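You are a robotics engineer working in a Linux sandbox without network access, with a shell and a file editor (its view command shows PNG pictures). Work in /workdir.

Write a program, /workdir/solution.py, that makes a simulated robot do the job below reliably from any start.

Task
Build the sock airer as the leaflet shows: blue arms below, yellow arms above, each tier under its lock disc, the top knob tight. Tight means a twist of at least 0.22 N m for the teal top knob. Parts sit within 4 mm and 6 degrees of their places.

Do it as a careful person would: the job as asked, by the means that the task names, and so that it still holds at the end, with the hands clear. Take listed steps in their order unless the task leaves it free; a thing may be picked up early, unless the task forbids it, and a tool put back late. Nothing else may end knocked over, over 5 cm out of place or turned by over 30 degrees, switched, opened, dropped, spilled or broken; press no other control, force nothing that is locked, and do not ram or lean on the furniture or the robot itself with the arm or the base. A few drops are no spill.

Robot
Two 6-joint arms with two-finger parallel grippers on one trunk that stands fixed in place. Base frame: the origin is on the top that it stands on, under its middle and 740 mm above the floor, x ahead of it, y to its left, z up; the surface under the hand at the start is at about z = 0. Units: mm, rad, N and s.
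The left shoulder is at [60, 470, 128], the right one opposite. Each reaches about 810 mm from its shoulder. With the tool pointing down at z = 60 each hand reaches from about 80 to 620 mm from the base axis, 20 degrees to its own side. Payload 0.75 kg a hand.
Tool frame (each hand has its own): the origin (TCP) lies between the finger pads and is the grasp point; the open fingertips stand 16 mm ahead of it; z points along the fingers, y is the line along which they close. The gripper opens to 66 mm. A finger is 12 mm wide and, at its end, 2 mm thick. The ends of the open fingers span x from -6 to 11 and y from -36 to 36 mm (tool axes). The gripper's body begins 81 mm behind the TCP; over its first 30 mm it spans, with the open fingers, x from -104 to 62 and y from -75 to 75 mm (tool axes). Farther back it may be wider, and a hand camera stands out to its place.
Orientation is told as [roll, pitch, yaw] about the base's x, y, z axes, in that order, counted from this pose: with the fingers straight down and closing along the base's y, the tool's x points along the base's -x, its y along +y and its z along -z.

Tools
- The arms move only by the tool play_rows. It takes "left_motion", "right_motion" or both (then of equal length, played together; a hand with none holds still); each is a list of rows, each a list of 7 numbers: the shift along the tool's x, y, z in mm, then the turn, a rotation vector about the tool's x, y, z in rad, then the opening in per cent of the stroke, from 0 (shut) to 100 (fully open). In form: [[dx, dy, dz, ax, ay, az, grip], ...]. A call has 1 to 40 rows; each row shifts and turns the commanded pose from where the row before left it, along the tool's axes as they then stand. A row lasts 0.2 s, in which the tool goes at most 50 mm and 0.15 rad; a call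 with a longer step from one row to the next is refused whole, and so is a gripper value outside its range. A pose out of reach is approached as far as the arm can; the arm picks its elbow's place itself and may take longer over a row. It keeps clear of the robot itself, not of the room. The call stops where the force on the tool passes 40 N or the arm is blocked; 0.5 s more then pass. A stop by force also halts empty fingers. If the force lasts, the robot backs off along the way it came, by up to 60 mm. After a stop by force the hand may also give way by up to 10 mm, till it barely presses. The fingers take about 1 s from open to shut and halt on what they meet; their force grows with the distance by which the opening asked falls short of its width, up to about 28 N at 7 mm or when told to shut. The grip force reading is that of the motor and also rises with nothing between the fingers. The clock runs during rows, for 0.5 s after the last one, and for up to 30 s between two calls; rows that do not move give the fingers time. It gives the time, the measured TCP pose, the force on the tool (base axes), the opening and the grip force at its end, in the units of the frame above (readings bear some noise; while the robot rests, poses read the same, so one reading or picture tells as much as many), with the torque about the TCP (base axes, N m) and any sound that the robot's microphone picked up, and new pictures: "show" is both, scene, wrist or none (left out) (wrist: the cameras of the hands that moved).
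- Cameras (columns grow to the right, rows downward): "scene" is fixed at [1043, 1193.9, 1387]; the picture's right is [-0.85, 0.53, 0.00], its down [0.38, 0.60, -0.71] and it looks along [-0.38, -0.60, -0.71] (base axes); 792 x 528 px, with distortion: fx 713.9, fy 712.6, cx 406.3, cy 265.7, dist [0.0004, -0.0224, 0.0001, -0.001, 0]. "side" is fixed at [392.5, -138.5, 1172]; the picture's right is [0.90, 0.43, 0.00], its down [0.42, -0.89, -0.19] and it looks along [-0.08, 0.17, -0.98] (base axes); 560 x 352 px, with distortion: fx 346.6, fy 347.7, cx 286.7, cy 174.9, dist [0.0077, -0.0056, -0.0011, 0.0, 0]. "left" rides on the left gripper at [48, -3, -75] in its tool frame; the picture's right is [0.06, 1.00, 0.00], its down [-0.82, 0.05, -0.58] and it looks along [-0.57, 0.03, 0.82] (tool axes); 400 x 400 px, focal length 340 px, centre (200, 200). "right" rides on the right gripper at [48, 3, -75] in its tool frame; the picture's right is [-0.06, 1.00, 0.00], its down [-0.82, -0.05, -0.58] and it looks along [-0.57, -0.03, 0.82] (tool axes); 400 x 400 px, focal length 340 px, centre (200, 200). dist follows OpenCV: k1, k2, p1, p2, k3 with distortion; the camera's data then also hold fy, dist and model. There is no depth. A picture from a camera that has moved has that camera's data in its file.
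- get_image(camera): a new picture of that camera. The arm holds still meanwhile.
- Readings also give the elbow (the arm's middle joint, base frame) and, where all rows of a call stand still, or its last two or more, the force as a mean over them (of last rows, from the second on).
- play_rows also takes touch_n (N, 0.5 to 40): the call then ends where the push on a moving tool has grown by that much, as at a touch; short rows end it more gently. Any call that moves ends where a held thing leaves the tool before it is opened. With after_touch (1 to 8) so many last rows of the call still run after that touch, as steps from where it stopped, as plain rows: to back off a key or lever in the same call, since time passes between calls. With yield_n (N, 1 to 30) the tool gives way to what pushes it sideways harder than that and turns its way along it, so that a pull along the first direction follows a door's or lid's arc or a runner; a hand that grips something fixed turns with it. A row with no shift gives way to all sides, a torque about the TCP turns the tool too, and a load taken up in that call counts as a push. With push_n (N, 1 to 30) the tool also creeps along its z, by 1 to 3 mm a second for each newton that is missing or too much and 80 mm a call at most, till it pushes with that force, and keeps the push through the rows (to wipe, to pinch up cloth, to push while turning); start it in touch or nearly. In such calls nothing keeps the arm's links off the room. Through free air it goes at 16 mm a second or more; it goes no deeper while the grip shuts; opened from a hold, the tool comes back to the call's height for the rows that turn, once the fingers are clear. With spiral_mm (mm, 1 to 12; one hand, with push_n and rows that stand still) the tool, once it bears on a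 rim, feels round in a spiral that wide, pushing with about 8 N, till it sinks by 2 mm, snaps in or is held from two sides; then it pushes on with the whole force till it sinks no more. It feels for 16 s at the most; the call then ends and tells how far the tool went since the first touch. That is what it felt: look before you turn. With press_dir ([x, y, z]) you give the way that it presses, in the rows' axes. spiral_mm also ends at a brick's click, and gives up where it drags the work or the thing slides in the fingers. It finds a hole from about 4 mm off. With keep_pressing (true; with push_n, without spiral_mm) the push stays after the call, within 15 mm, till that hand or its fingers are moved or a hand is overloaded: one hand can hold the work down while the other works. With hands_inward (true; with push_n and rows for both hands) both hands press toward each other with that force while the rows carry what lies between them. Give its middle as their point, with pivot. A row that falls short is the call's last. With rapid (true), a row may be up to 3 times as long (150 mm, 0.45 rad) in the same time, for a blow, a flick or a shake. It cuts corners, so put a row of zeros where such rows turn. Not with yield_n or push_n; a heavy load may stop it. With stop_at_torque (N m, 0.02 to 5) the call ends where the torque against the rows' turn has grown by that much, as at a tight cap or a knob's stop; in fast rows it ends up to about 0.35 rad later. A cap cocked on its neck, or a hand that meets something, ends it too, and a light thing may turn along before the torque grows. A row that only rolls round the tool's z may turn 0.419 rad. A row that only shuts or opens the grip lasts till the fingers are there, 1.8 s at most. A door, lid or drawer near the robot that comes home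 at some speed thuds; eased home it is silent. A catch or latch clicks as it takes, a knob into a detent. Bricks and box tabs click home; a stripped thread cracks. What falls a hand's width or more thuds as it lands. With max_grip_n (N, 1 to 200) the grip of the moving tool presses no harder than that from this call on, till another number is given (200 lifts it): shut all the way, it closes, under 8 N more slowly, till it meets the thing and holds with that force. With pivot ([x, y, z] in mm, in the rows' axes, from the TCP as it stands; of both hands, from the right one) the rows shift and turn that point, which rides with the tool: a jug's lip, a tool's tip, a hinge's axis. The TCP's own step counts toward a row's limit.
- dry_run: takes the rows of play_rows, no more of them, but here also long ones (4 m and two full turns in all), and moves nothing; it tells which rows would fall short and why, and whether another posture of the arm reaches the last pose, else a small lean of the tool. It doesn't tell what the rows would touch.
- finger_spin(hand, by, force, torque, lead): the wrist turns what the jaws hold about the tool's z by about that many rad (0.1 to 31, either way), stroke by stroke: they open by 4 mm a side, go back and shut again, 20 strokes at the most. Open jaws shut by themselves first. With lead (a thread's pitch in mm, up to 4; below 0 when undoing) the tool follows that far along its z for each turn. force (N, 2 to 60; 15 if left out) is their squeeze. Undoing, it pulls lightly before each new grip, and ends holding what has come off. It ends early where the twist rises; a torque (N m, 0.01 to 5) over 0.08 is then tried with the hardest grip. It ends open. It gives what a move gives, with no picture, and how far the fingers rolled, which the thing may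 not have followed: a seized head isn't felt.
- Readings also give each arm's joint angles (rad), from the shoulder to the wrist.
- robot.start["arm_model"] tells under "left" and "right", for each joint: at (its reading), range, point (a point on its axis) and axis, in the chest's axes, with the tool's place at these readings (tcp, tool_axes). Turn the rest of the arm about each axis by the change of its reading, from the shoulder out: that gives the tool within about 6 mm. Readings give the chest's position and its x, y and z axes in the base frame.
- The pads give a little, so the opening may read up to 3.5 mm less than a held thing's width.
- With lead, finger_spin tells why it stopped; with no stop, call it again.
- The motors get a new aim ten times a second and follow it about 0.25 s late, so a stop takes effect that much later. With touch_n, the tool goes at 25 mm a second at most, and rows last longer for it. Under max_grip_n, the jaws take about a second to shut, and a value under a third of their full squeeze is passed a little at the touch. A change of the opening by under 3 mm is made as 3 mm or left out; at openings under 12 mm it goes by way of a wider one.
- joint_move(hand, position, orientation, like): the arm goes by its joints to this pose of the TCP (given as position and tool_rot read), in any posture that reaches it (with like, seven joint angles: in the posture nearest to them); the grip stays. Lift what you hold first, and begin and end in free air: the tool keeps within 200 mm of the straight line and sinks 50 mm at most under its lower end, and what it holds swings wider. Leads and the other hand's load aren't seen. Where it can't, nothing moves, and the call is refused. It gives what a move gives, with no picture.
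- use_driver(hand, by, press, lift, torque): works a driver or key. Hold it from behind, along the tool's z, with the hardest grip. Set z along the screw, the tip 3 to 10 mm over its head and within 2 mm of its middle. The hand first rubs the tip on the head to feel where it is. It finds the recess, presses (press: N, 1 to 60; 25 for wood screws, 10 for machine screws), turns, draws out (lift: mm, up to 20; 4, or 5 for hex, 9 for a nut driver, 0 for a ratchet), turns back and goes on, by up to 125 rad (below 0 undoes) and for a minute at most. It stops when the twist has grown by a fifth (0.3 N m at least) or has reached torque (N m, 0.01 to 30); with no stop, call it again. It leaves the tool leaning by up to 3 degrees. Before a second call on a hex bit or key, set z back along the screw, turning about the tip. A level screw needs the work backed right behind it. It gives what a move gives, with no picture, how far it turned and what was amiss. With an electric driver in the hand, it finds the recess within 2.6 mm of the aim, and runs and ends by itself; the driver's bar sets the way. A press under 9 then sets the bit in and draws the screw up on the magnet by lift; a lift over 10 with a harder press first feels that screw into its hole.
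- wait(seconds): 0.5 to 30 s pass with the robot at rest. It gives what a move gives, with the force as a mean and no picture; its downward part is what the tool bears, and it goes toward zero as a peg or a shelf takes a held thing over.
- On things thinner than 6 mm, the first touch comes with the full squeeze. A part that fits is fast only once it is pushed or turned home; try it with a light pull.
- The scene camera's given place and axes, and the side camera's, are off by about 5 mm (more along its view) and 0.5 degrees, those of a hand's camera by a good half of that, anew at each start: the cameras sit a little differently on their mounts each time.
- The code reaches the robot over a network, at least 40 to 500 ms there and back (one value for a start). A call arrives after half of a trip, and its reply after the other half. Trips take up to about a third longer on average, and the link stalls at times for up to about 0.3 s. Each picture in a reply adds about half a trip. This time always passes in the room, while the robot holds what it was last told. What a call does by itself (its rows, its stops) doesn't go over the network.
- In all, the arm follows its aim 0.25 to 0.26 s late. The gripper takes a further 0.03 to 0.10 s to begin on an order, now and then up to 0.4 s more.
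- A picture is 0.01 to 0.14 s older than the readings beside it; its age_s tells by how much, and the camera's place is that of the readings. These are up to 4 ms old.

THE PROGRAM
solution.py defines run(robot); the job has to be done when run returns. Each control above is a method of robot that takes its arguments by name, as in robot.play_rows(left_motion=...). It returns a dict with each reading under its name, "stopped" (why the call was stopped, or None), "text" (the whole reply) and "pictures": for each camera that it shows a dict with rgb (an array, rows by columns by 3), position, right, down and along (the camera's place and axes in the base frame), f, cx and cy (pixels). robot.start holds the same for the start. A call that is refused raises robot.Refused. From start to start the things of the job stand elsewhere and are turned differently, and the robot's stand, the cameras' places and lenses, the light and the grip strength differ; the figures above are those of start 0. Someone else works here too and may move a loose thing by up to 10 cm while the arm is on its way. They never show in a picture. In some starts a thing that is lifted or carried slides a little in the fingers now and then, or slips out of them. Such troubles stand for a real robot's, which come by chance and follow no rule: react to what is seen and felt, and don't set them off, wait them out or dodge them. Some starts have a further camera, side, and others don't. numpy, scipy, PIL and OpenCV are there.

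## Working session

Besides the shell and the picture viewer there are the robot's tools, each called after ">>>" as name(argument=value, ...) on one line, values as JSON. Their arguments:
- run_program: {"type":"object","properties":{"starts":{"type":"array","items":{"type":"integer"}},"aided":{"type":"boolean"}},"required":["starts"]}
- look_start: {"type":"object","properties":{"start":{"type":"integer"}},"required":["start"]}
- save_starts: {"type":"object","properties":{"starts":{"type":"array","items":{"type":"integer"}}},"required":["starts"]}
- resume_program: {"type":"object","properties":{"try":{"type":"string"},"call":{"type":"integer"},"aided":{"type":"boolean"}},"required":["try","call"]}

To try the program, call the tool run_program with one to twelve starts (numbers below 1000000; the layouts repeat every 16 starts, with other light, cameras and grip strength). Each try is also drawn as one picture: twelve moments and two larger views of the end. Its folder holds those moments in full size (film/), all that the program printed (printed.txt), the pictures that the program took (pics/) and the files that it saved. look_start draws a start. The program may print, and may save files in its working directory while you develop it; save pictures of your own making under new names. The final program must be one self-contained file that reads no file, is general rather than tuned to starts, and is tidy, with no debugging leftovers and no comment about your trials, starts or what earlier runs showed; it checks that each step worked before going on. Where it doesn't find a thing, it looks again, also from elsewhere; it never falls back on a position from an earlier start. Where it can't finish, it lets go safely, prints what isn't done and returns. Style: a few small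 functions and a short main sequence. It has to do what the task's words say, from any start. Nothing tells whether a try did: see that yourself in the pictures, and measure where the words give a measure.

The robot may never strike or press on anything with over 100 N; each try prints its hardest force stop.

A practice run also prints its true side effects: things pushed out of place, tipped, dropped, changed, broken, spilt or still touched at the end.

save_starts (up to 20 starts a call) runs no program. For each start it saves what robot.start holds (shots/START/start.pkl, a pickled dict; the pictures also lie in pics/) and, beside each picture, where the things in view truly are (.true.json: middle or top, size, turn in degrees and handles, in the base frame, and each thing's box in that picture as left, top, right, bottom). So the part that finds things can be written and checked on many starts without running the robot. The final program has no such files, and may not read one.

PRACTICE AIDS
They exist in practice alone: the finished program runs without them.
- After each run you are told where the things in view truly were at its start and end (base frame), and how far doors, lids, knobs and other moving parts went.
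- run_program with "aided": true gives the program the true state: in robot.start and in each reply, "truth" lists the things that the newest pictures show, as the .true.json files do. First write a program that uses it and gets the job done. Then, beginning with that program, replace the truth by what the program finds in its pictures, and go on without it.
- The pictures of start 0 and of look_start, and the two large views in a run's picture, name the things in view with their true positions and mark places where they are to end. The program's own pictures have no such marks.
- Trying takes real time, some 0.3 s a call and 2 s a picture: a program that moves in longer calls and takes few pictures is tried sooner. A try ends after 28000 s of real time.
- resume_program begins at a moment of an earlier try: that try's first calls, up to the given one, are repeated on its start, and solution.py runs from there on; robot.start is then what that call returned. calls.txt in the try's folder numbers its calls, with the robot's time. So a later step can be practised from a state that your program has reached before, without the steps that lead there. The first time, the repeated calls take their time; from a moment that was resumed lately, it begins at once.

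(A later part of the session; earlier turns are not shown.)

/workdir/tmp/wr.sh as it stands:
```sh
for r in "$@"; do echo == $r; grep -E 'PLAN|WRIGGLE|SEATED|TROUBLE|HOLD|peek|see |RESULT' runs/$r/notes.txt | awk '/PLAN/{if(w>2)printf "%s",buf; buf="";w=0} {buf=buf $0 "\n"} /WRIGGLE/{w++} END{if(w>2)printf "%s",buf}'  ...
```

View /workdir/tmp/a.png

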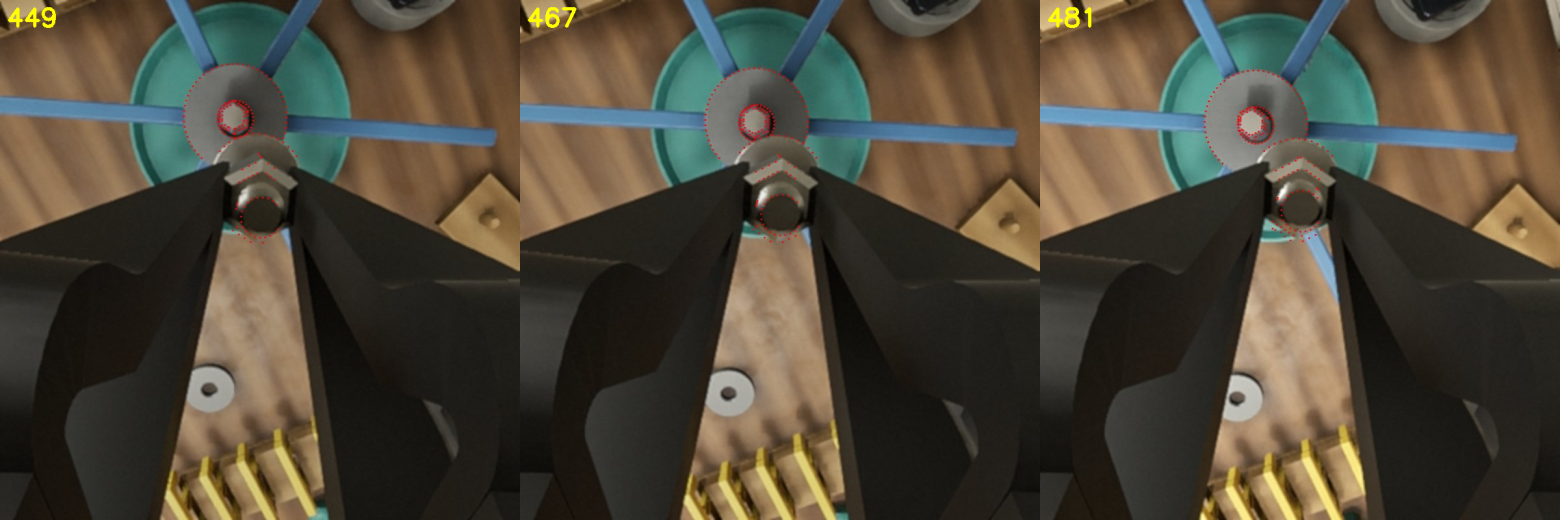

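```bash
cd /workdir && bash tmp/wr.sh 039_start83 039_start72 039_start74 039_start81 039_start78| grep -v 'see [a-z]*$' | cut -c1-110 | grep -vE '^\[[0-9]+\] see (left|right) (yellow|blue) arm\([^)]*\)$' | head -150
```

```text
== 039_start83
[730] PLAN knob left 1.132329599262556 [ 8.67  5.01 17.26] 40.00000000000001 [-0.66 -0.38  0.64]
[733] see left knob(0.91,80,0.4mm,0.1d)
[737] see left knob(0.88,84,0.2mm,0.2d)
[742] see left knob(0.89,65,0.1mm,0.5d)
[742] HOLD knob [-0.01 -0.04  0.04] [0.   0.51 0.01]
[742] peek [20.  0.  0.] 1.0
[745] see left knob(0.61,65,0.3mm,0.4d)
[745] HOLD knob [-0.37  0.01 -0.04] [0.01 0.41 0.03]
[745] see left short pole(0.95,22,0.3mm,0.0d)
[745] see left lock disc(0.94,49,0.3mm,0.1d)
[752]    WRIGGLE -2.6 [-0.78  1.37  5.92] [ 2.1 -4.2  5.5]
[753]    WRIGGLE -2.7 [-1.33  1.21  5.89] [ 2.5 -3.8  5. ]
[754]    WRIGGLE -2.8 [-1.49  1.33  6.05] [ 0.4 -2.8  4.1]
[755] peek [20.  0.  0.] 1.0
[757] see left knob(0.86,55,0.8mm,3.4d)
[757] HOLD knob [0.09 0.01 0.15] [-0.    3.36 -0.01]
[757] see left short pole(0.91,22,0.3mm,0.1d)
[757] see left lock disc(0.93,49,0.5mm,0.1d)
[764]    WRIGGLE -2.6 [-1.65  0.96  6.03] [ 1.9 -4.8  6.1]
[765]    WRIGGLE -2.5 [-0.99  0.84  5.75] [ 3.2 -3.6  5.5]
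[766]    WRIGGLE -2.8 [-1.6   1.22  5.94] [ 2.2 -3.6  5.8]
[767] peek [ 20. -10.   0.] 1.0
[769] see left knob(0.82,53,0.3mm,0.3d)
[769] HOLD knob [0.18 0.   0.18] [0.   0.25 0.  ]
[769] see left short pole(0.96,23,0.2mm,0.0d)
[769] see left lock disc(0.92,52,0.3mm,0.0d)
[777]    WRIGGLE -2.6 [-0.73  0.68  5.7 ] [ 0.7 -1.   3. ]
[778]    WRIGGLE -2.9 [-0.98  1.06  5.86] [ 1.9 -2.6  6.6]
[779] SEATED knob 2.799977182334885 2
[946] see left knob(0.82,79,0.7mm,0.6d) lock disc(0.84,61,0.7mm,0.3d)
[946] RESULT knob [-0.12  0.99 -0.09] [-0.35  0.2  -0.  ]
== 039_start72
[183] PLAN hub left 0.096609335904636 [ 2.52  4.36 23.3 ] 10.000000000000012 [-0.49 -0.85  0.17]
[186] see left hub(0.90,150,0.7mm,0.0d)
[188] see left hub(0.84,150,0.2mm,0.3d)
[194] see left hub(0.73,137,0.1mm,0.5d)
[194] see left hub(0.74,138,0.3mm,1.1d)
[194] HOLD hub [ 0.05  0.02 -0.03] [-0.02 -0.5   0.11]
[194] peek [-30.  30.   0.] 1.0
[198] see left !hub(0.40,139,0.0mm,0.0d)
[198] see left hub(0.67,138,2.9mm,10.4d)
[198] HOLD hub [-0.76 -0.03  0.21] [ -0.35 -10.4   -0.41]
[198] see left long pole(0.81,113,0.3mm,0.4d)
[208]    WRIGGLE 72.4 [ 0.25 -0.49  5.88] [-0.3  3.3  4.1]
[209]    WRIGGLE 72.3 [ 0.17 -0.37  6.05] [0.1 3.  4.6]
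[210]    WRIGGLE 72.4 [ 0.69 -0.66  6.17] [-1.1  2.7  4.2]
[211] peek [-30.  40.   0.] 1.0
[213] see left hub(0.63,138,0.9mm,3.2d)
[213] see left hub(0.70,143,5.5mm,13.0d)
[213] HOLD hub [-0.15  0.01 -0.16] [-0.17 -3.23 -0.04]
[213] see left long pole(0.74,73,0.7mm,0.0d)
[213] see left long pole(0.73,72,0.8mm,0.1d)
[219]    WRIGGLE 72.9 [-0.45  0.13  5.64] [-0.1  3.6  3.1]
[220]    WRIGGLE 72.5 [0.05 0.2  5.96] [-1.1  3.9  4.7]
[221]    WRIGGLE 72.5 [-0.44 -0.12  5.87] [-0.9  3.7  3. ]
[222] peek [-40.  30.   0.] 1.0
[224] see left hub(0.67,138,0.4mm,1.9d)
[224] see left hub(0.80,139,6.0mm,13.5d)
[224] HOLD hub [1.89 0.04 3.47] [ 0.33 13.54  0.  ]
[224] see left long pole(0.82,71,0.4mm,0.2d)
[235] see left hub(0.60,109,0.3mm,0.3d)
[235] see left hub(0.65,108,0.7mm,2.8d)
[235] HOLD hub [ 0.12 -0.04 -0.3 ] [ 0.11 -0.32  0.05]
[235] SEATED hub -0.8033973267173735 2
[238] see left hub(0.90,136,0.5mm,0.4d) long pole(0.64,87,0.7mm,0.3d) hub(0.90,136,0.5mm,0.4d)
[238] RESULT hub [-0.1  -0.15 -0.15] [ 0.13  0.14 -0.44]
[396] PLAN lock disc left 0.3400491235942482 [ 3.56 -3.56 17.81] 10.000000000000012 [-0.7   0.7   0.17]
[400] see left lock disc(0.89,98,0.7mm,0.1d)
[402] see left lock disc(0.93,97,0.6mm,0.0d)
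[407] see left lock disc(0.81,86,0.2mm,0.0d)
[407] HOLD lock disc [-0.2   0.02  0.07] [0.03 0.02 0.02]
[407] peek [-30.  30.   0.] 1.0
[411] see left lock disc(0.72,84,0.1mm,0.1d)
[411] see left lock disc(0.89,84,2.0mm,0.9d)
[411] HOLD lock disc [ 0.99 -0.07 -1.63] [-0.15  0.89 -0.1 ]
[411] see left long pole(0.68,90,0.6mm,0.1d)
[411] see left long pole(0.69,89,0.6mm,0.6d)
[422]    WRIGGLE -1.9 [0.11 0.09 6.14] [ 1.6 -4.6  4.1]
[423]    WRIGGLE -1.7 [ 0.35 -0.06  6.06] [ 0.4 -4.6  4.5]
[424]    WRIGGLE -1.7 [ 0.12 -0.3   5.94] [ 1.1 -4.5  4.7]
[425] peek [-30.  30.   0.] 1.0
[427] see left lock disc(0.75,85,1.0mm,0.9d)
[427] see left lock disc(0.92,84,2.8mm,0.5d)
[427] HOLD lock disc [-0.26 -0.01  2.82] [0.04 0.48 0.02]
[427] see left long pole(0.69,88,0.4mm,0.0d)
[427] see left long pole(0.71,90,0.5mm,0.1d)
[436] see left lock disc(0.95,74,0.2mm,0.0d)
[436] HOLD lock disc [ 0.09 -0.   -0.13] [-0.   -0.03 -0.  ]
[436] SEATED lock disc 1.249895949284081 1
[439] see left lock disc(0.98,87,1.4mm,0.3d) long pole(0.73,82,0.9mm,0.1d) lock disc(0.98,87,1.4mm,0.3d)
[439] RESULT lock disc [ 0.27 -0.48  0.55] [-0.1   0.09  0.  ]
== 039_start74
[569] PLAN yellow arm left 2.5310444740476683 [23.99  0.   11.76] 40.00000000000001 [ 0.77 -0.    0.64]
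[581] HOLD yellow arm [0.03 0.07 0.  ] [-0.02 -0.23  0.09]
[581] peek [ 10. -10.   0.] 0.47619047619047616
[585] HOLD yellow arm [ 1.74 -0.04  1.53] [-0.01  0.16  0.01]
[585] see left hub(0.74,55,1.8mm,0.3d)
[585] see left hub(0.73,52,2.2mm,0.4d)
[585] see left short pole(0.77,39,0.7mm,0.1d)
[593]    WRIGGLE 15.2 [-1.27  0.62  2.79] [ 1.5 -6.1  5.6]
[595]    WRIGGLE 7.9 [-1.2   1.04  2.08] [ 3.  -5.2  4.5]
[597]    WRIGGLE -0.7 [-1.    0.21  0.22] [ 2.8 -6.5  3.6]
[598] see left !yellow arm(0.49,59,0.0mm,0.0d)
[598] see left !yellow arm(0.53,60,0.0mm,0.0d)
[598] HOLD yellow arm [-0.  0.  0.] [-0. -0. -0.]
[598] SEATED yellow arm -0.43509655281866344 0
[601] see left yellow arm(0.55,106,1.6mm,0.6d) hub(0.63,75,1.8mm,0.2d) short pole(0.91,92,1.8mm,0.1d)
[601] RESULT yellow arm [-0.73 -0.16 -0.14] [ 0.03 -0.4  -0.32]
== 039_start81
[508] PLAN yellow arm left 1.802463142845696 [25.4   0.   13.39] 29.99999999999999 [ 0.87 -0.    0.5 ]
[519] HOLD yellow arm [0.51 0.06 0.32] [-0.01  0.14  0.06]
[519] peek [20. 10.  0.] 0.5357142857142857
[522] HOLD yellow arm [ 2.01 -0.08  1.29] [-0.01  0.03 -0.02]
[522] see left hub(0.70,64,0.6mm,0.1d)
[522] see left hub(0.71,62,0.9mm,1.3d)
[522] see left short pole(0.80,83,0.3mm,0.1d)
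[530]    WRIGGLE 16.1 [1.07 0.76 4.88] [0.1 1.8 2.3]
[531]    WRIGGLE 15.0 [0.95 0.21 5.02] [-0.2  1.8  0.9]
[532]    WRIGGLE 14.0 [1.67 0.03 4.23] [-0.4  0.1  3.5]
[533] peek [20. 10.  0.] 0.5476190476190477
[535] HOLD yellow arm [-0.19 -0.03 -0.02] [ 0.02 -4.65 -0.03]
[535] see left hub(0.75,63,0.7mm,0.4d)
[535] see left hub(0.71,62,0.6mm,1.0d)
[535] see left short pole(0.80,78,0.5mm,0.1d)
[544] HOLD yellow arm [-0.09 -0.03  0.11] [ 0.02 -0.52 -0.01]
[544] SEATED yellow arm 0.05526695445257701 1
[547] see left yellow arm(0.89,114,1.8mm,0.6d) !hub(0.33,80,0.8mm,0.3d) short pole(0.51,84,0.7mm,0.0d)
[547] RESULT yellow arm [-0.54 -0.56  0.25] [ 0.12 -0.35 -0.14]
== 039_start78
[464] PLAN hub left 0.4439165262422171 [ 4.3   7.45 20.89] 29.99999999999999 [-0.43 -0.75  0.5 ]
[467] see left hub(0.91,150,0.8mm,0.3d)
[469] see left hub(0.88,150,0.4mm,0.4d)
[477] see left hub(0.77,140,0.8mm,1.3d)
[477] HOLD hub [-0.5  -0.02 -0.13] [-0.04 -1.26 -0.15]
[477] peek [-50.  10.   0.] 1.0
[481] see left !hub(0.41,140,0.0mm,0.0d)
[481] see left hub(0.62,141,8.2mm,9.5d)
[481] HOLD hub [-3.26  0.31  7.68] [ 0.03 -9.46  1.08]
[481] see left short pole(0.59,75,0.5mm,0.1d)
[481] see left short pole(0.56,72,0.6mm,2.0d)
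[492]    WRIGGLE 35.2 [ 0.68 -0.11  5.85] [-0.4  3.4  3. ]
[493]    WRIGGLE 35.1 [0.71 0.13 5.91] [0.7 2.6 3.6]
[494]    WRIGGLE 35.0 [-1.96 -0.8  -0.44] [ 0.6  3.5 -1.6]
[495] peek [ 30. -20.   0.] 1.0
[497] see left hub(0.61,141,0.1mm,0.4d)
[497] see left hub(0.74,140,6.3mm,15.2d)
[497] HOLD hub [ 3.27 -0.18 -2.35] [ 0.81 15.14 -0.78]
[497] see left short pole(0.76,96,0.4mm,0.1d)
[508] see left hub(0.73,128,0.2mm,0.8d)
```

```bash
cd /workdir && python3 - <<'EOF'
import cv2,numpy as np,glob
ims=[cv2.imread(glob.glob('runs/039_start%d/v%04d_*.jpg'%n)[0])[0:800,200:600] for n in ((74,581),(74,585),(81,519),(81,522))]
cv2.imwrite('tmp/a.png',np.hstack(ims))
EOF
grep -n 'def confirm' -A22 src/p6_find.py; for r in runs/039_*; do grep -E 'PLAN|HOLD|peek' $r/notes.txt | awk '/PLAN/{if(s)print s; s=""; on=($0~/yellow arm/ && $0~/\[ 0\.(77|87|64) +-?0\. +0\./); if(on)s=substr($0,index($0,"] PLAN")+24,0) $(NF-2)$(NF-1)$NF} on&&/HOLD/{s=s" |"$5" "$6} on&&/peek/{s=s" peek "$NF} END{if(s)print s}' | cut -c1-100; done
```

```text
116:def confirm(view, part, doubt, wide, about=np.eye(4)):
117-    """Measures a part that should be in view; if it does not fit well at once, a wider search may find a clearly better fit."""
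118-    start, tries = part.belief.state(), []
119-    for more, handicap in ((doubt, 0), (doubt + wide, 0.12)):
120-        part.belief.go_back(start)
121-        part.loosen(more, about)
122-        if view.see([part], 0.4 if part.shape is KNOB or not part.shape.colour and part.failures else 0.55):
123-            tries.append((part.score[0] - handicap, part.belief.state()))
124-        if part.score[0] > (0.5 if part.shape is KNOB and part.parent else 0.75):
125-            break
126-    part.belief.go_back(max(tries, key=lambda t: t[0])[1] if tries else start)
127-    return bool(tries)
128-
129-
130-def sweep(hands, lap):
131-    """Pictures of the whole table; each lap takes them from other sides."""
132-    for hand, side in zip(hands, (1, -1)):
133-        for x, y, turn, slant in SWEEP:
134-            point = np.array([x, side * y, 0.0])
135-            yield glance([hand], point, 380, slant * DEG, np.arctan2(*(point - hand.links.shoulder)[1::-1]) + side * turn * DEG + 2 * lap)
136-
137-
138-def follow_up(hands, parts, leads, visited, count):
-0.0.5] |[ 0.17 peek 0.6904761904761905 |[ 0.08 |[ 0.12
0.77-0.0.64] |[0.18 0.05 peek 0.5833333333333334 |[ 0.14 |[-0.02 -0.02
0.77-0.0.64] |[0.11 0.04 peek 0.6666666666666666 |[ 0.15 |[ 0.13
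0.77-0.0.64] |[0.07 0.02 peek 0.5357142857142857 |[ 0.16 |[-0.05 -0.
-0.0.5] |[0.14 0.05 peek 0.6190476190476191 |[-0.02 -0.03 |[-0.55 -0.
0.77-0.0.64] |[0.03 0.07 peek 0.47619047619047616 |[ 1.74 |[-0. 0.
-0.0.5] |[-0.03 0.03 peek 0.6190476190476191 |[ 0.13 |[-0.04 -0.02
0.77-0.0.64] |[-0.12 0.01 peek 0.5 |[ 0.13 |[-0.08 -0.02
0.77-0.0.64] |[0.09 0.11 peek 0.5119047619047619 |[ 0.07 |[ 0.08
-0.0.5] |[-0.04 0.04 peek 0.4880952380952381 |[-0.2 -0.04 |[ 0.08
0.77-0.0.64] |[ 0. peek 0.35714285714285715 |[-0.4 0.01 |[-0.08 -0.
-0.0.5] |[ 0.58 peek 0.5238095238095238 |[ 0.1 |[-0.01 -0.
0.77-0.0.64] |[0.27 0.05 peek 0.42857142857142855 |[ 0.03 |[ 0.06
-0.0.5] |[0.27 0.07 peek 0.6547619047619048 |[ 0.13 |[ 0.16
-0.0.5] |[0.51 0.06 peek 0.5357142857142857 |[ 2.01 peek 0.5476190476190477 |[-0.19 -0.03 |[-0.09 -0
0.77-0.0.64] |[0.28 0.07 peek 0.42857142857142855 |[ 0.09 |[ 0.06
-0.0.5]
-0.0.5] |[ 0.09 peek 0.6547619047619048 |[ 0.05 |[ 0.1
0.77-0.0.64]
0.77-0.0.64] |[-0.02 -0.01 peek 0.4523809523809524 |[ 0.15 |[ 0.09
-0.0.5] |[ 0.02 peek 0.5595238095238095 |[ 0.03 |[-0.05 -0.01
0.77-0.0.64] |[0.18 0.05 peek 0.5476190476190477 |[ 0.2 |[ 0.1
```

View /workdir/tmp/a.png

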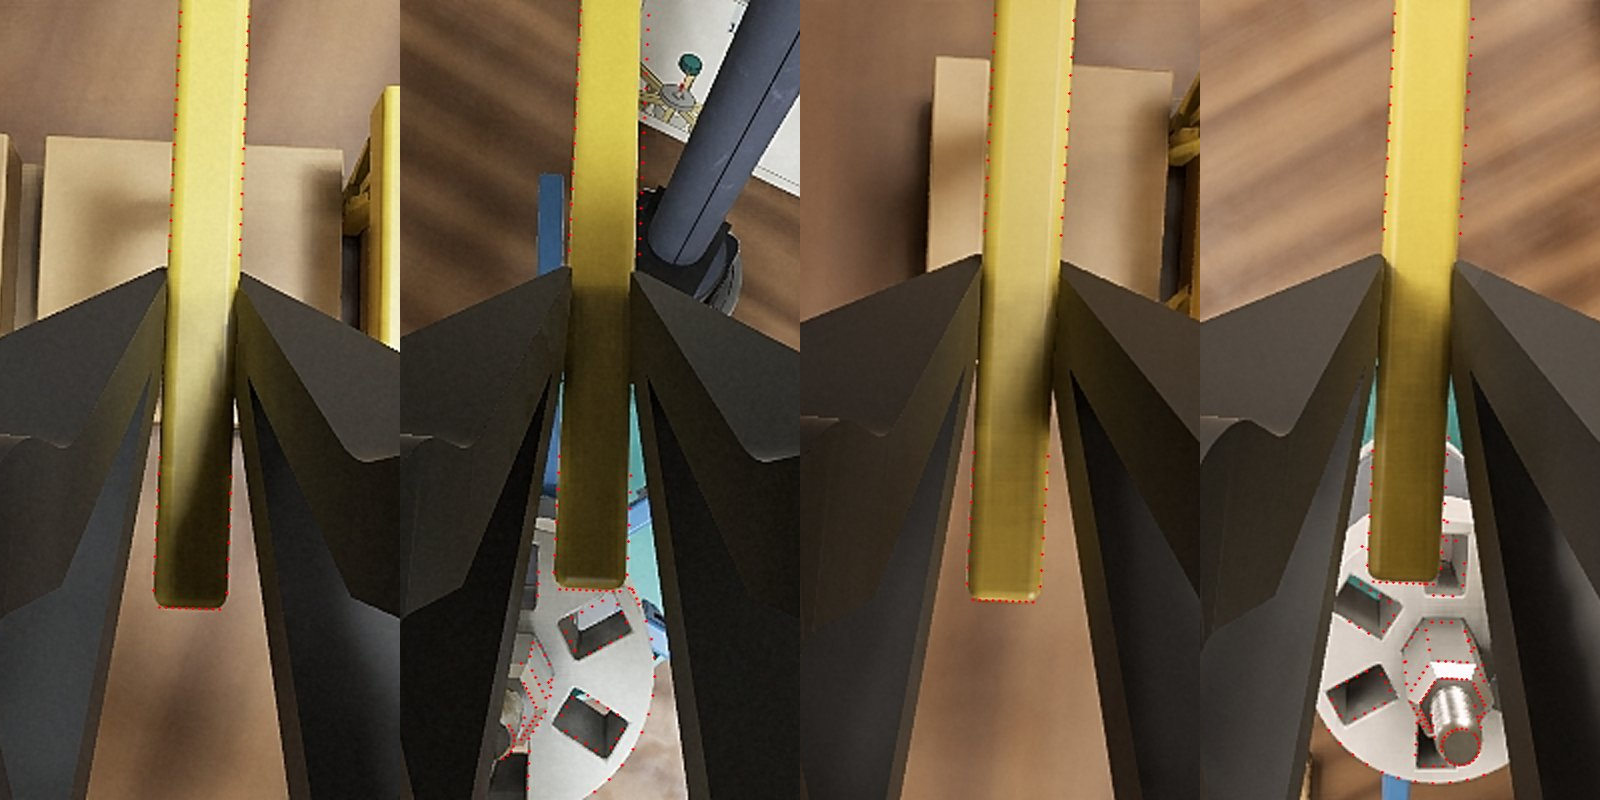

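```bash
cd /workdir && for s in 72 76 78; do echo == $s; grep -B7 -A14 'TROUBLE' runs/039_start$s/notes.txt | grep -vE ' reach |truth' | cut -c1-150; done
```

```text
== 72
[446] at grasp left t 1015.0 [ 14.59 220.57 139.3 ] err [ 0.28 -0.37  0.1 ] [-0.   -0.27 -0.16] F [-0.2  0.6  1.8] T [ 0.08 -0.07  0.02] w 27.8
[448] lifted left t 1018.6 [ 15.22 222.15 182.24]  F [ 0.  -0.7 -2.5] T [-0.15  0.02  0.  ] w 6.5
[449] see left !short pole(0.50,32,0.0mm,0.0d)
[449] see left short pole(0.65,39,8.8mm,4.0d)
[449] HOLD short pole [-0.66 -0.29  6.82] [ 0.   -3.97 -0.11]
[449] TROUBLE lost hold of the short pole
[451] GONE short pole [ 15.76 222.6   52.82]
[453] see left pole holder(0.87,150,0.9mm,0.1d) blue arm(0.99,20,1.3mm,1.3d)
[453] see left short pole(0.75,137,2.0mm,2.1d)
[455] see left lock disc(0.88,59,1.1mm,0.2d) knob(0.86,42,1.4mm,0.2d) yellow arm(0.79,61,1.1mm,0.2d) yellow arm(0.92,63,0.9mm,0.2d) yellow arm(0.86,58
[455] see left short pole(0.72,140,1.5mm,1.4d)
[455] see left short pole(0.71,142,1.8mm,1.7d)
[458] see left pole holder(0.92,158,0.4mm,0.1d)
[458] see left short pole(0.66,141,1.2mm,1.1d)
[458] see left short pole(0.65,138,1.2mm,1.1d)
[458] FOUND [ 14.87 215.31  14.81] 0.7440731694489963
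[458] PLAN short pole left 0.4296341338485722 [  7.45   4.3  121.89] 29.99999999999999 [-0.75 -0.43  0.5 ]
[460] see left short pole(0.88,141,0.6mm,1.1d)
== 76
[836]    wring 32.45999083879806 0.24333333333333332 31 [ 0.6  -1.08 -0.53] [ 0.  -6.6  4.2] 32.1
[837]    wring 31.376677319055503 0.28 32 [ 0.95 -0.51 -0.48] [-1.5 -6.9  4.2] 32.1
[838]    wring 30.77117598973988 0.3133333333333333 33 [ 0.8  -0.79 -0.51] [-1.4 -6.6  5.2] 32.1
[839]    eased 53.31148569036479 [-0.16 -0.08 -0.03]
[842]    >> ['left hand out of reach, approached as far as the arm can: row 6 (row 6: joint 5 at its end (1 is at the shoulder); short by 6.0 mm and 0
[843] see left !knob(0.21,71,0.0mm,0.0d) !knob(0.21,71,0.0mm,0.0d)
[843] RESULT knob [0. 0. 0.] [ 0.  0. -0.]
[843] TROUBLE the knob has not stayed on its seat
[845] GONE knob [182.    19.58 326.42]
[848] see left lock disc(0.65,99,1.0mm,0.4d) yellow arm(0.92,29,1.1mm,1.7d) yellow arm(1.00,68,0.9mm,0.6d) yellow arm(0.97,43,1.0mm,1.0d) yellow arm(0
[848] see left knob(0.64,126,4.9mm,0.8d)
[848] see left knob(0.67,118,5.2mm,21.2d)
[852] see right lock disc(0.63,97,1.7mm,0.3d) yellow arm(0.98,55,1.5mm,0.6d) yellow arm(0.88,77,1.5mm,0.3d) yellow arm(0.73,83,1.6mm,0.2d) yellow arm(
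[852] see right knob(0.70,127,2.7mm,0.8d)
[852] see right knob(0.70,126,2.4mm,2.8d)
[855] see right lock disc(0.54,96,1.4mm,0.5d) yellow arm(0.55,31,1.3mm,1.3d) yellow arm(0.76,33,1.1mm,0.9d) yellow arm(0.74,54,1.4mm,1.5d) yellow arm(
[855] see right knob(0.55,127,0.5mm,0.5d)
[855] see right knob(0.56,131,0.7mm,1.3d)
[855] FOUND [182.26  19.41 325.29] 0.9806947857071464
[855] PLAN knob left 1.7340346217306153 [  2.88 -10.74  15.42] 50.00000000000001 [-0.17  0.62  0.77]
== 78
[348]    stage -0.9 [1.62 0.43 0.23] [1.1 0.6 5.1]
[349]    stage -3.0 [2.24 0.73 2.32] [ 3.2  0.2 13. ]
[350] see right blue arm(1.00,68,0.1mm,0.4d)
[350] HOLD blue arm [-0.14  0.01  0.01] [-0.01  0.34 -0.06]
[350] SEATED blue arm -1.118079115744365 0
[353] see right !blue arm(0.40,115,2.1mm,0.1d) hub(0.74,52,2.2mm,0.1d) long pole(0.59,48,2.3mm,0.1d)
[353] RESULT blue arm [-0.  0.  0.] [ 0. -0.  0.]
[353] TROUBLE the blue arm has not stayed on its seat
[355] GONE blue arm [200.13  11.62 174.17]
[358] see right hub(0.76,31,2.4mm,0.6d) knob(0.80,46,2.0mm,0.3d) hub(0.95,141,1.3mm,0.3d) lock disc(0.82,84,1.2mm,0.3d) yellow arm(0.98,24,0.7mm,0.4d)
[358] see right blue arm(0.96,58,4.9mm,2.0d)
[361] see right hub(0.59,67,1.2mm,0.2d) knob(0.52,53,0.9mm,0.2d) hub(0.97,124,0.8mm,0.2d) lock disc(0.88,70,0.6mm,0.2d) blue arm(0.96,25,1.1mm,0.4d) d
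[361] see right blue arm(0.86,78,1.3mm,2.3d)
[363] see right hub(0.72,88,0.6mm,0.4d) lock disc(0.89,45,0.5mm,0.3d) yellow arm(0.87,40,0.6mm,0.3d) yellow arm(0.83,47,1.0mm,0.3d) yellow arm(0.92,50
[363] see right blue arm(0.81,79,0.5mm,0.8d)
[363] FOUND [202.13  15.33 173.33] 1.7105180232265467
[363] CHECKPOINT
[363] PLAN blue arm right 0.5914649134921406 [21.04 -0.   15.8 ] 10.000000000000012 [-0.98  0.    0.17]
[365] see right blue arm(0.92,120,1.7mm,0.3d)
```

```bash
cd /workdir && grep -E 'TROUBLE|PLAN|GONE|FOUND|truth|>>|set down' runs/039_start82/notes.txt | python3 -c "
import sys,re,ast
on=False
for l in sys.stdin:
    l=l.rstrip()
    if 'truth' in l:
        L=ast.literal_eval(l[l.index('truth')+6:]); L=[t for t in L if t[3]>5 or ('blue' in t[0] or 'yel' in t[0]) and round(t[1][2]) not in (33,156,289,290,155,288)]
        if L: print('     ',L)
    else: print(l[:140])
" | head -110
```

```text
[48] PLAN lock disc right 0.37919305939712433 [-1.3   4.87 17.81] 10.000000000000012 [ 0.25 -0.95  0.17]
[64] set down right t 244.0 [ 322.19 -188.12   17.46] err [-0.65 -0.56 -0.3 ] [-0.23  0.05 -0.35] F [-2.1 -1.5  7.6] T [-0.05 -0.08  0.  ] w
[67] PLAN knob right 0.19764494907689628 [ 1.3  -4.87 21.3 ] 10.00000000000005 [-0.25  0.95  0.17]
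[84] set down right t 309.1 [ 368.11 -131.46   20.58] err [0.24 0.49 0.19] [-0.13 -0.02 -0.02] F [-2.  -1.   7.4] T [ 0.    0.1  -0.01] w 32
[93] PLAN dish right 0.1289531711024908 [ 0.    5.04 27.3 ] 10.000000000000012 [-0.   -0.98  0.17]
[118] PLAN long pole left 0.02125455598774146 [  4.36   2.52 182.3 ] 10.000000000000012 [-0.85 -0.49  0.17]
[143] PLAN hub right 0.13172370372650857 [ 1.3  -4.87 23.3 ] 10.000000000000012 [-0.25  0.95  0.17]
[171] PLAN blue arm right 1.113563051681104 [16.87 -0.   16.84] 10.000000000000012 [-0.98  0.   -0.17]
[197] PLAN blue arm right 1.109521264854839 [16.87 -0.   16.84] 10.000000000000012 [-0.98  0.   -0.17]
[225] PLAN blue arm right 0.908360782142505 [19.  -0.  16.5] 0.0 [-1.  0.  0.]
[252] PLAN blue arm right 0.6527192024672194 [21.04 -0.   15.8 ] 10.000000000000012 [-0.98  0.    0.17]
[260]    >> ['stopped in row 7 (right hand): the held thing left the tool; the commanded pose is now the measured one']
[260] TROUBLE the blue arm has slipped out
      [('long blue', [141.0, 102.0, 154.0], 115.0, 4), ('long blue', [225.0, 95.0, 153.0], 55.0, 5)]
[262] GONE blue arm [ 369.65 -404.05   93.01]
[269] FOUND [ 369.   -412.79   49.99] 0.15336295768564526
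      [('long blue', [141.0, 102.0, 154.0], 115.0, 4), ('long blue', [225.0, 95.0, 153.0], 55.0, 5)]
[271] PLAN blue arm right 0.870661113228845 [21.04 -0.   15.8 ] 10.000000000000012 [-0.98  0.    0.17]
[296] PLAN blue arm right 0.5843166507142403 [21.04 -0.   15.8 ] 10.000000000000012 [-0.98  0.    0.17]
[307]    >> ['stopped in row 11 (right hand): the held thing left the tool; the commanded pose is now the measured one']
[307] TROUBLE the blue arm has slipped out
      [('long blue', [413.0, -299.0, 29.0], 89.0, 89), ('long blue', [92.0, 32.0, 157.0], 176.0, 4), ('long blue', [261.0, 20.0, 157.0], -4.0, 4), ('long blue', [139.0, 102.0, 153.0], 116.0, 5), ('long blue', [224.0, 96.0, 153.0], 56.0, 5)]
[309] GONE blue arm [ 399.82 -318.72  115.69]
[323] FOUND [ 428.64 -369.49   28.8 ] 91.47721925046865
      [('long blue', [413.0, -299.0, 29.0], 89.0, 89), ('long blue', [92.0, 32.0, 157.0], 176.0, 4), ('long blue', [261.0, 20.0, 157.0], -4.0, 4), ('long blue', [139.0, 102.0, 153.0], 116.0, 5), ('long blue', [224.0, 96.0, 153.0], 56.0, 5)]
[325] PLAN blue arm right 1.88618783894158 [54.  12.7  4. ] 90.0 [ 1. -0.  0.]
[341] set down right t 843.1 [ 379.14 -501.85   17.29] err [ 0.61 -0.13  0.74] [-0.13 -0.2   0.07] F [-1.9  0.1 12.1] T [0.04 0.28 0.  ] w 1
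[344] PLAN blue arm right 1.454122761517642 [-0.   11.11 -5.66] 54.99999999999999 [ 0.    0.57 -0.82]
[360] set down right t 881.6 [ 411.27 -471.21   40.81] err [ 0.25 -0.08  0.54] [-0.29  0.01 -0.38] F [1.  0.3 6.7] T [-0.06  0.28  0.06] w 1
[363] TROUBLE the blue arm is not where it was put
      [('long blue', [346.0, -485.0, 5.0], -146.0, 89), ('long blue', [92.0, 32.0, 157.0], 176.0, 4), ('long blue', [261.0, 20.0, 157.0], -4.0, 4), ('long blue', [139.0, 102.0, 153.0], 116.0, 5), ('long blue', [224.0, 96.0, 153.0], 56.0, 5)]
[365] GONE blue arm [ 408.28 -468.04   44.  ]
[385] FOUND [ 390.65 -438.52    6.14] 90.01940167792395
      [('long blue', [346.0, -485.0, 5.0], -146.0, 89), ('long blue', [92.0, 32.0, 157.0], 176.0, 4), ('long blue', [261.0, 20.0, 157.0], -4.0, 4), ('long blue', [139.0, 102.0, 153.0], 116.0, 5), ('long blue', [224.0, 96.0, 153.0], 56.0, 5)]
[391] PLAN blue arm right 1.4620076629216279 [60.  12.7  4. ] 90.0 [-1.  0. -0.]
[407] set down right t 1029.1 [ 389.79 -497.44   16.84] err [-0.09  0.34 -0.32] [ 0.08  0.   -0.05] F [-1.6 -0.1 11.9] T [ 0.18  0.3  -0.06]
[410] PLAN blue arm right 1.333651720593054 [-0.   11.11 -5.66] 54.99999999999999 [ 0.    0.57 -0.82]
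[426] set down right t 1072.2 [ 359.18 -483.82   39.58] err [ 0.07  0.27 -0.22] [ 0.43  0.25 -0.37] F [-1.7 -1.8  8.8] T [0.14 0.32 0.13] w 
[429] TROUBLE the blue arm is not where it was put
      [('long blue', [304.0, -448.0, 5.0], 154.0, 89), ('long blue', [92.0, 32.0, 157.0], 176.0, 4), ('long blue', [261.0, 20.0, 157.0], -4.0, 4), ('long blue', [139.0, 102.0, 153.0], 116.0, 5), ('long blue', [224.0, 96.0, 153.0], 56.0, 5)]
[431] GONE blue arm [ 360.11 -479.77   44.  ]
[442] FOUND [ 369.85 -464.43   27.05] 3.6177747403056633
      [('long blue', [304.0, -448.0, 5.0], 154.0, 89), ('long blue', [92.0, 32.0, 157.0], 176.0, 4), ('long blue', [261.0, 20.0, 157.0], -4.0, 4), ('long blue', [139.0, 102.0, 153.0], 116.0, 5), ('long blue', [224.0, 96.0, 153.0], 56.0, 5)]
[448] PLAN blue arm right 1.0253343628443161 [30.92 -0.   14.75] 19.999999999999993 [-0.94  0.    0.34]
[456] TROUBLE the fingers missed the blue arm
      [('long blue', [304.0, -448.0, 5.0], 154.0, 89), ('long blue', [92.0, 32.0, 157.0], 176.0, 4), ('long blue', [261.0, 20.0, 157.0], -4.0, 4), ('long blue', [139.0, 102.0, 153.0], 116.0, 5), ('long blue', [224.0, 96.0, 153.0], 56.0, 5)]
[458] GONE blue arm [ 366.79 -463.13   28.12]
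[469] FOUND [ 370.33 -463.04    3.3 ] 4.141482641991829
      [('long blue', [304.0, -448.0, 5.0], 154.0, 89), ('long blue', [92.0, 32.0, 157.0], 176.0, 4), ('long blue', [261.0, 20.0, 157.0], -4.0, 4), ('long blue', [139.0, 102.0, 153.0], 116.0, 5), ('long blue', [224.0, 96.0, 153.0], 56.0, 5)]
[475] PLAN blue arm right 0.9747504122943161 [30.92 -0.   14.75] 19.999999999999993 [-0.94  0.    0.34]
[480] TROUBLE the blue arm is not where it was
      [('long blue', [304.0, -448.0, 5.0], 154.0, 89), ('long blue', [92.0, 32.0, 157.0], 176.0, 4), ('long blue', [261.0, 20.0, 157.0], -4.0, 4), ('long blue', [139.0, 102.0, 153.0], 116.0, 5), ('long blue', [224.0, 96.0, 153.0], 56.0, 5)]
[482] GONE blue arm [ 368.64 -463.37    3.41]
[505] FOUND [ 370.04 -467.17    4.79] 89.88791237440088
      [('long blue', [304.0, -448.0, 5.0], 154.0, 89), ('long blue', [92.0, 32.0, 157.0], 176.0, 4), ('long blue', [261.0, 20.0, 157.0], -4.0, 4), ('long blue', [139.0, 102.0, 153.0], 116.0, 5), ('long blue', [224.0, 96.0, 153.0], 56.0, 5)]
[511] PLAN blue arm right 2.741256386183494 [ 0.   13.61 -8.64] 45.0 [-0.   -0.71  0.71]
[527] set down right t 1377.3 [ 371.1  -453.09   34.71] err [ 0.93 -0.03 -0.93] [ 0.04 -0.18 -0.31] F [ 2.  -2.   6.4] T [-0.11  0.19  0.11]
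[530] PLAN blue arm right 0.7486235229773485 [21.04 -0.   15.8 ] 10.000000000000012 [-0.98  0.    0.17]
[555] PLAN blue arm right 0.6644293372852932 [21.04 -0.   15.8 ] 10.000000000000012 [-0.98  0.    0.17]
[580] PLAN lock disc right 0.34076722203772575 [ 4.9  -4.9  17.42] 19.999999999999993 [-0.66  0.66  0.34]
[606] PLAN short pole left 0.22800502938073075 [ -0.    -6.92 123.25] 19.999999999999993 [0.   0.94 0.34]
[631] PLAN hub left 0.4294241818226958 [-7.45  4.3  20.89] 30.000000000000004 [ 0.75 -0.43  0.5 ]
[660] PLAN yellow arm left 1.7976170066336898 [20.6   0.   16.39] 29.99999999999999 [-0.87  0.   -0.5 ]
[671]    >> ['stopped in row 7 (left hand): the held thing left the tool; the commanded pose is now the measured one']
[671] TROUBLE the yellow arm has slipped out
      [('short yel', [417.0, 298.0, 31.0], 122.0, 25)]
[673] GONE yellow arm [421.99 297.3   94.27]
[696] FOUND [429.38 239.69  17.47] 61.816967258317334
      [('short yel', [409.0, 290.0, 26.0], 122.0, 61)]
[698] PLAN yellow arm left 1.6153271111738379 [ -0.   -13.01  -7.74] 40.00000000000001 [0.   0.77 0.64]
[714] set down left t 1792.2 [445.67  75.22  36.25] err [-0.31  1.07 -1.9 ] [-0.01  0.23  0.34] F [-0.2  1.2  2.9] T [-0.07  0.05  0.09] w 1
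[717] PLAN yellow arm right 1.177626745658138 [26.01 -0.   11.76] 40.00000000000001 [-0.77  0.    0.64]
[720] TROUBLE the yellow arm is not where it was
      [('short yel', [447.0, 39.0, 5.0], -94.0, 89), ('short yel', [370.0, 277.0, 25.0], 129.0, 57)]
[722] GONE yellow arm [455.08  73.9   44.01]
[731] FOUND [463.57  76.16  26.96] 29.63454937922643
      [('short yel', [447.0, 39.0, 5.0], -94.0, 89), ('short yel', [370.0, 277.0, 25.0], 129.0, 57)]
[736] PLAN yellow arm right 2.186789717755023 [35.12 -0.    9.92] 50.0 [-0.64  0.    0.77]
[739] TROUBLE the yellow arm is not where it was
      [('short yel', [447.0, 39.0, 5.0], -94.0, 89), ('short yel', [370.0, 277.0, 25.0], 129.0, 57)]
[741] GONE yellow arm [463.42  76.01  26.93]
[756] FOUND [458.86  76.37  35.81] 18.796434780298984
      [('short yel', [447.0, 39.0, 5.0], -94.0, 89), ('short yel', [370.0, 277.0, 25.0], 129.0, 57)]
[761] PLAN yellow arm right 1.8203214070573275 [35.12 -0.    9.92] 50.0 [-0.64  0.    0.77]
[764] TROUBLE the yellow arm is not where it was
      [('short yel', [447.0, 39.0, 5.0], -94.0, 89), ('short yel', [370.0, 277.0, 25.0], 129.0, 57)]
[766] GONE yellow arm [458.84  76.34  35.79]
[776] FOUND [476.56  91.06  25.38] 8.756772547175665
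      [('short yel', [447.0, 39.0, 5.0], -94.0, 89), ('short yel', [370.0, 277.0, 25.0], 129.0, 57)]
[781] PLAN yellow arm right 1.8517049573724091 [34.01 -0.   11.76] 40.00000000000001 [-0.77  0.    0.64]
[792] TROUBLE the fingers missed the yellow arm
      [('short yel', [447.0, 39.0, 5.0], -94.0, 89), ('short yel', [370.0, 277.0, 25.0], 129.0, 57)]
[794] GONE yellow arm [478.74  87.12  25.18]
[817] FOUND [472.49  72.71   4.88] 89.86247744423103
      [('short yel', [447.0, 39.0, 5.0], -94.0, 89), ('short yel', [370.0, 277.0, 25.0], 129.0, 57)]
[823] PLAN yellow arm left 2.012210223419756 [ 50.08 -12.42   4.  ] 90.0 [ 0.94 -0.34 -0.  ]
[841] set down left t 2209.6 [272.13 461.61  16.25] err [ 0.21 -0.31 -1.18] [ 0.02 -0.11  0.42] F [-0.5 -2.2  8.1] T [0.03 0.05 0.06] w 10.8
[844] PLAN yellow arm left 1.7927494438590805 [ -0.   -13.61  -8.64] 45.0 [0.   0.71 0.71]
[860] set down left t 2250.9 [288.46 425.6   34.69] err [ 0.68 -0.3  -0.26] [0.03 0.17 0.34] F [3.8 1.4 9. ] T [ 0.13  0.23 -0.11] w 11.5
[863] PLAN yellow arm left 2.0154756747244758 [20.6   0.   16.39] 29.99999999999999 [-0.87  0.   -0.5 ]
[889] PLAN yellow arm left 1.8715220016996534 [25.4   0.   13.39] 29.99999999999999 [ 0.87 -0.    0.5 ]
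[901] TROUBLE the fingers do not get to the yellow arm
      [('short yel', [202.0, -32.0, 287.0], -65.0, 4), ('short yel', [381.0, 288.0, 19.0], 160.0, 90)]
[903] GONE yellow arm [344.29 255.03  49.61]
[909] FOUND [345.54 258.11  49.94] 0.24843079257449005
      [('short yel', [202.0, -32.0, 287.0], -65.0, 4), ('short yel', [381.0, 288.0, 19.0], 160.0, 90)]
[909] PLAN yellow arm left 2.1536370707003165 [25.4   0.   13.39] 29.99999999999999 [ 0.87 -0.    0.5 ]
[935] PLAN yellow arm left 2.456649746744218 [23.99  0.   11.76] 40.00000000000001 [ 0.77 -0.    0.64]
[938] TROUBLE the yellow arm is not where it was
      [('short yel', [202.0, -33.0, 286.0], -65.0, 4), ('short yel', [381.0, 288.0, 19.0], 160.0, 90)]
```

```bash
cd /workdir && awk -F'[][]' '($2>=935&&$2<=1200)' runs/039_start82/notes.txt | grep -E 'TROUBLE|PLAN|GONE|FOUND|>>|set down|LOCATE|see (left|right) !?yellow arm\([^)]*\)$' | sed -E 's/LOCATE \[([^]]*)\]/LOCATE/' | cut -c1-100 | head -130
```

```text
[935] PLAN yellow arm left 2.456649746744218 [23.99  0.   11.76] 40.00000000000001 [ 0.77 -0.    0.6
[938] see left !yellow arm(0.28,105,0.0mm,0.0d)
[938] see left !yellow arm(0.30,105,0.0mm,0.0d)
[938] TROUBLE the yellow arm is not where it was
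[940] GONE yellow arm [384.08 275.45  50.81]
[942] see left !yellow arm(0.38,89,0.0mm,0.0d)
[942] see left !yellow arm(0.46,86,0.0mm,0.0d)
[944] see left !yellow arm(0.38,94,0.0mm,0.0d)
[944] see left !yellow arm(0.48,84,0.0mm,0.0d)
[947] see left !yellow arm(0.45,83,0.0mm,0.0d)
[947] see left yellow arm(0.63,89,9.3mm,36.2d)
[949] see left !yellow arm(0.48,94,0.0mm,0.0d)
[949] see left !yellow arm(0.49,97,0.0mm,0.0d)
[951] LOCATE [383.72 262.19  19.19] 90.92746981081442
[953] LOCATE [383.8  262.05  19.37] 90.16573962379488
[955] LOCATE [383.08 262.33  20.78] 92.71677094580555
[958] see left yellow arm(0.77,132,7.6mm,10.6d)
[960] see left !yellow arm(0.31,137,0.0mm,0.0d)
[960] see left !yellow arm(0.27,136,0.0mm,0.0d)
[962] see left yellow arm(0.87,133,6.3mm,10.1d)
[964] see left !yellow arm(0.44,135,0.0mm,0.0d)
[964] see left !yellow arm(0.45,130,0.0mm,0.0d)
[966] LOCATE [359.06 270.79  27.93] 91.68364550498404
[968] see left !yellow arm(0.49,142,0.0mm,0.0d)
[968] see left yellow arm(0.64,106,21.5mm,34.8d)
[970] see left !yellow arm(0.24,142,0.0mm,0.0d)
[970] see left !yellow arm(0.26,134,0.0mm,0.0d)
[972] see left yellow arm(0.62,130,8.9mm,2.9d)
[972] see left yellow arm(0.70,130,22.5mm,10.6d)
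[974] see left !yellow arm(0.31,134,0.0mm,0.0d)
[974] see left !yellow arm(0.32,137,0.0mm,0.0d)
[976] LOCATE [407.74 251.41   8.42] 169.3065356737994
[978] see left !yellow arm(0.41,107,0.0mm,0.0d)
[978] see left !yellow arm(0.53,106,0.0mm,0.0d)
[980] see left yellow arm(0.80,66,0.4mm,0.1d)
[980] see left !yellow arm(0.37,116,0.0mm,0.0d)
[980] see left !yellow arm(0.50,108,0.0mm,0.0d)
[982] see left !yellow arm(0.33,106,0.0mm,0.0d)
[982] see left yellow arm(0.64,119,30.2mm,12.6d)
[984] see left !yellow arm(0.31,111,0.0mm,0.0d)
[984] see left !yellow arm(0.31,112,0.0mm,0.0d)
[987] LOCATE [404.31 296.02  15.06] 110.87155701357035
[990] see left !yellow arm(0.21,132,0.0mm,0.0d)
[990] see left !yellow arm(0.32,128,0.0mm,0.0d)
[992] see left yellow arm(0.80,90,0.2mm,0.1d)
[992] see left !yellow arm(0.32,116,0.0mm,0.0d)
[992] see left !yellow arm(0.39,110,0.0mm,0.0d)
[994] see left yellow arm(0.91,88,0.4mm,0.0d)
[994] see left !yellow arm(0.17,145,0.0mm,0.0d)
[994] see left !yellow arm(0.34,107,0.0mm,0.0d)
[996] LOCATE [366.67 308.39  16.31] 165.63308011703717
[998] see left !yellow arm(0.33,113,0.0mm,0.0d)
[998] see left !yellow arm(0.32,109,0.0mm,0.0d)
[1000] see left !yellow arm(0.36,114,0.0mm,0.0d)
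[1000] see left !yellow arm(0.51,108,0.0mm,0.0d)
[1002] see left !yellow arm(0.36,109,0.0mm,0.0d)
[1002] see left !yellow arm(0.39,112,0.0mm,0.0d)
[1005] LOCATE [332.55 276.54  17.08] 173.99848144759605
[1007] see left !yellow arm(0.42,110,0.0mm,0.0d)
[1007] see left !yellow arm(0.39,98,0.0mm,0.0d)
[1009] see left !yellow arm(0.40,71,0.0mm,0.0d)
[1009] see left !yellow arm(0.43,122,0.0mm,0.0d)
[1011] see left !yellow arm(0.36,111,0.0mm,0.0d)
[1011] see left !yellow arm(0.54,104,0.0mm,0.0d)
[1013] see left !yellow arm(0.34,110,0.0mm,0.0d)
[1013] see left !yellow arm(0.53,125,0.0mm,0.0d)
[1015] LOCATE [428.42 242.65   9.81] 87.17443367772762
[1017] LOCATE [445.78 283.25  13.7 ] 83.59543716037392
[1019] LOCATE [442.62 276.96   8.98] 157.35737963580155
[1022] LOCATE [445.34 283.92  11.64] 87.79520916989128
[1024] see left yellow arm(0.93,74,0.7mm,0.1d)
[1024] LOCATE [428.92 267.1   50.6 ] 12.779987519132073
[1026] see left !yellow arm(0.17,95,0.0mm,0.0d)
[1026] see left !yellow arm(0.24,96,0.0mm,0.0d)
[1028] see left yellow arm(0.84,64,0.6mm,0.1d)
[1028] see left !yellow arm(0.12,93,0.0mm,0.0d)
[1028] see left !yellow arm(0.19,102,0.0mm,0.0d)
[1030] see left !yellow arm(0.23,88,0.0mm,0.0d)
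[1030] see left !yellow arm(0.29,81,0.0mm,0.0d)
[1032] LOCATE [415.72 323.05  50.12] 31.70306421141329
[1034] LOCATE [430.9  325.75   7.25] 176.01703760877237
[1036] LOCATE [422.45 227.     6.21] 177.5044796729922
[1039] LOCATE [415.16 324.95  50.43] 29.658704533490724
[1041] LOCATE [422.28 226.47  10.36] 173.3317270866182
[1043] LOCATE [423.81 226.88   6.53] 175.01456640848363
[1046] LOCATE [410.15 325.18  49.92] 32.14916873770215
[1048] LOCATE [421.81 325.15  50.84] 25.111171030462895
[1051] LOCATE [423.02 225.91   8.53] 175.2914287881331
[1053] LOCATE [421.29 322.29  50.58] 27.978741459258675
[1055] LOCATE [435.61 296.06  55.45] 19.497874296019173
[1058] LOCATE [433.1  289.75  48.9 ] 39.327721878963736
[1060] LOCATE [414.9  319.98  59.02] 19.781614249578006
[1062] LOCATE [443.52 284.87   9.82] 163.61823482087266
[1065] LOCATE [412.87 324.13  50.5 ] 29.07645914931699
[1067] LOCATE [406.03 318.45  61.94] 25.27475026308695
[1070] LOCATE [412.36 322.03  57.03] 18.32091604140049
[1072] LOCATE [431.4  292.51  48.93] 37.950760441956966
[1074] LOCATE [405.97 318.97  60.02] 24.224052698540216
[1077] LOCATE [437.28 295.95  50.2 ] 31.5828387425335
[1079] LOCATE [433.11 289.35  49.27] 40.87218097153131
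[1082] LOCATE [436.16 293.77  51.9 ] 35.69415227363827
[1084] LOCATE [437.97 297.48  50.02] 29.891171982374747
[1084] TROUBLE cannot find the yellow arm
[1086] GONE yellow arm [365.08 314.23  20.  ]
[1088] see left !yellow arm(0.19,92,0.0mm,0.0d)
[1088] see left !yellow arm(0.43,96,0.0mm,0.0d)
[1090] see left yellow arm(0.83,94,0.3mm,0.0d)
[1090] see left !yellow arm(0.21,93,0.0mm,0.0d)
[1090] see left !yellow arm(0.24,99,0.0mm,0.0d)
[1093] see left !yellow arm(0.25,71,0.0mm,0.0d)
[1093] see left !yellow arm(0.47,86,0.0mm,0.0d)
[1095] see left !yellow arm(0.16,79,0.0mm,0.0d)
[1095] see left !yellow arm(0.32,98,0.0mm,0.0d)
[1097] see left yellow arm(0.85,66,0.0mm,0.0d)
[1097] LOCATE [384.02 262.43  21.41] 83.55254022642093
[1099] LOCATE [383.33 263.1   23.85] 86.82115830988657
[1101] LOCATE [383.14 262.46  19.91] 93.30340379880728
[1103] see left yellow arm(0.66,130,7.6mm,6.6d)
[1103] see left yellow arm(0.83,121,13.2mm,15.2d)
[1105] see left yellow arm(0.91,111,0.7mm,2.0d)
[1108] see left yellow arm(0.90,131,0.6mm,0.3d)
[1108] FOUND [422.98 251.32   6.58] 88.30081106288509
[1114] PLAN yellow arm left 1.6266783523628698 [ -0.   -13.01  -7.74] 40.00000000000001 [0.   0.77 0
[1119] see left yellow arm(0.82,55,0.8mm,0.7d)
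[1124] see left yellow arm(0.95,40,0.8mm,0.8d)
[1130] set down left t 3280.4 [307.98 384.63  35.32] err [-0.23  0.09 -0.46] [ 0.33  0.12 -0.06] F [
[1133] see left yellow arm(0.96,68,0.7mm,0.4d)
[1133] PLAN yellow arm left 2.9812164203905986 [23.99  0.   11.76] 40.00000000000001 [ 0.77 -0.    0
[1136] see left yellow arm(1.00,105,1.0mm,0.1d)
[1138] see left yellow arm(1.00,96,0.2mm,0.1d)
```

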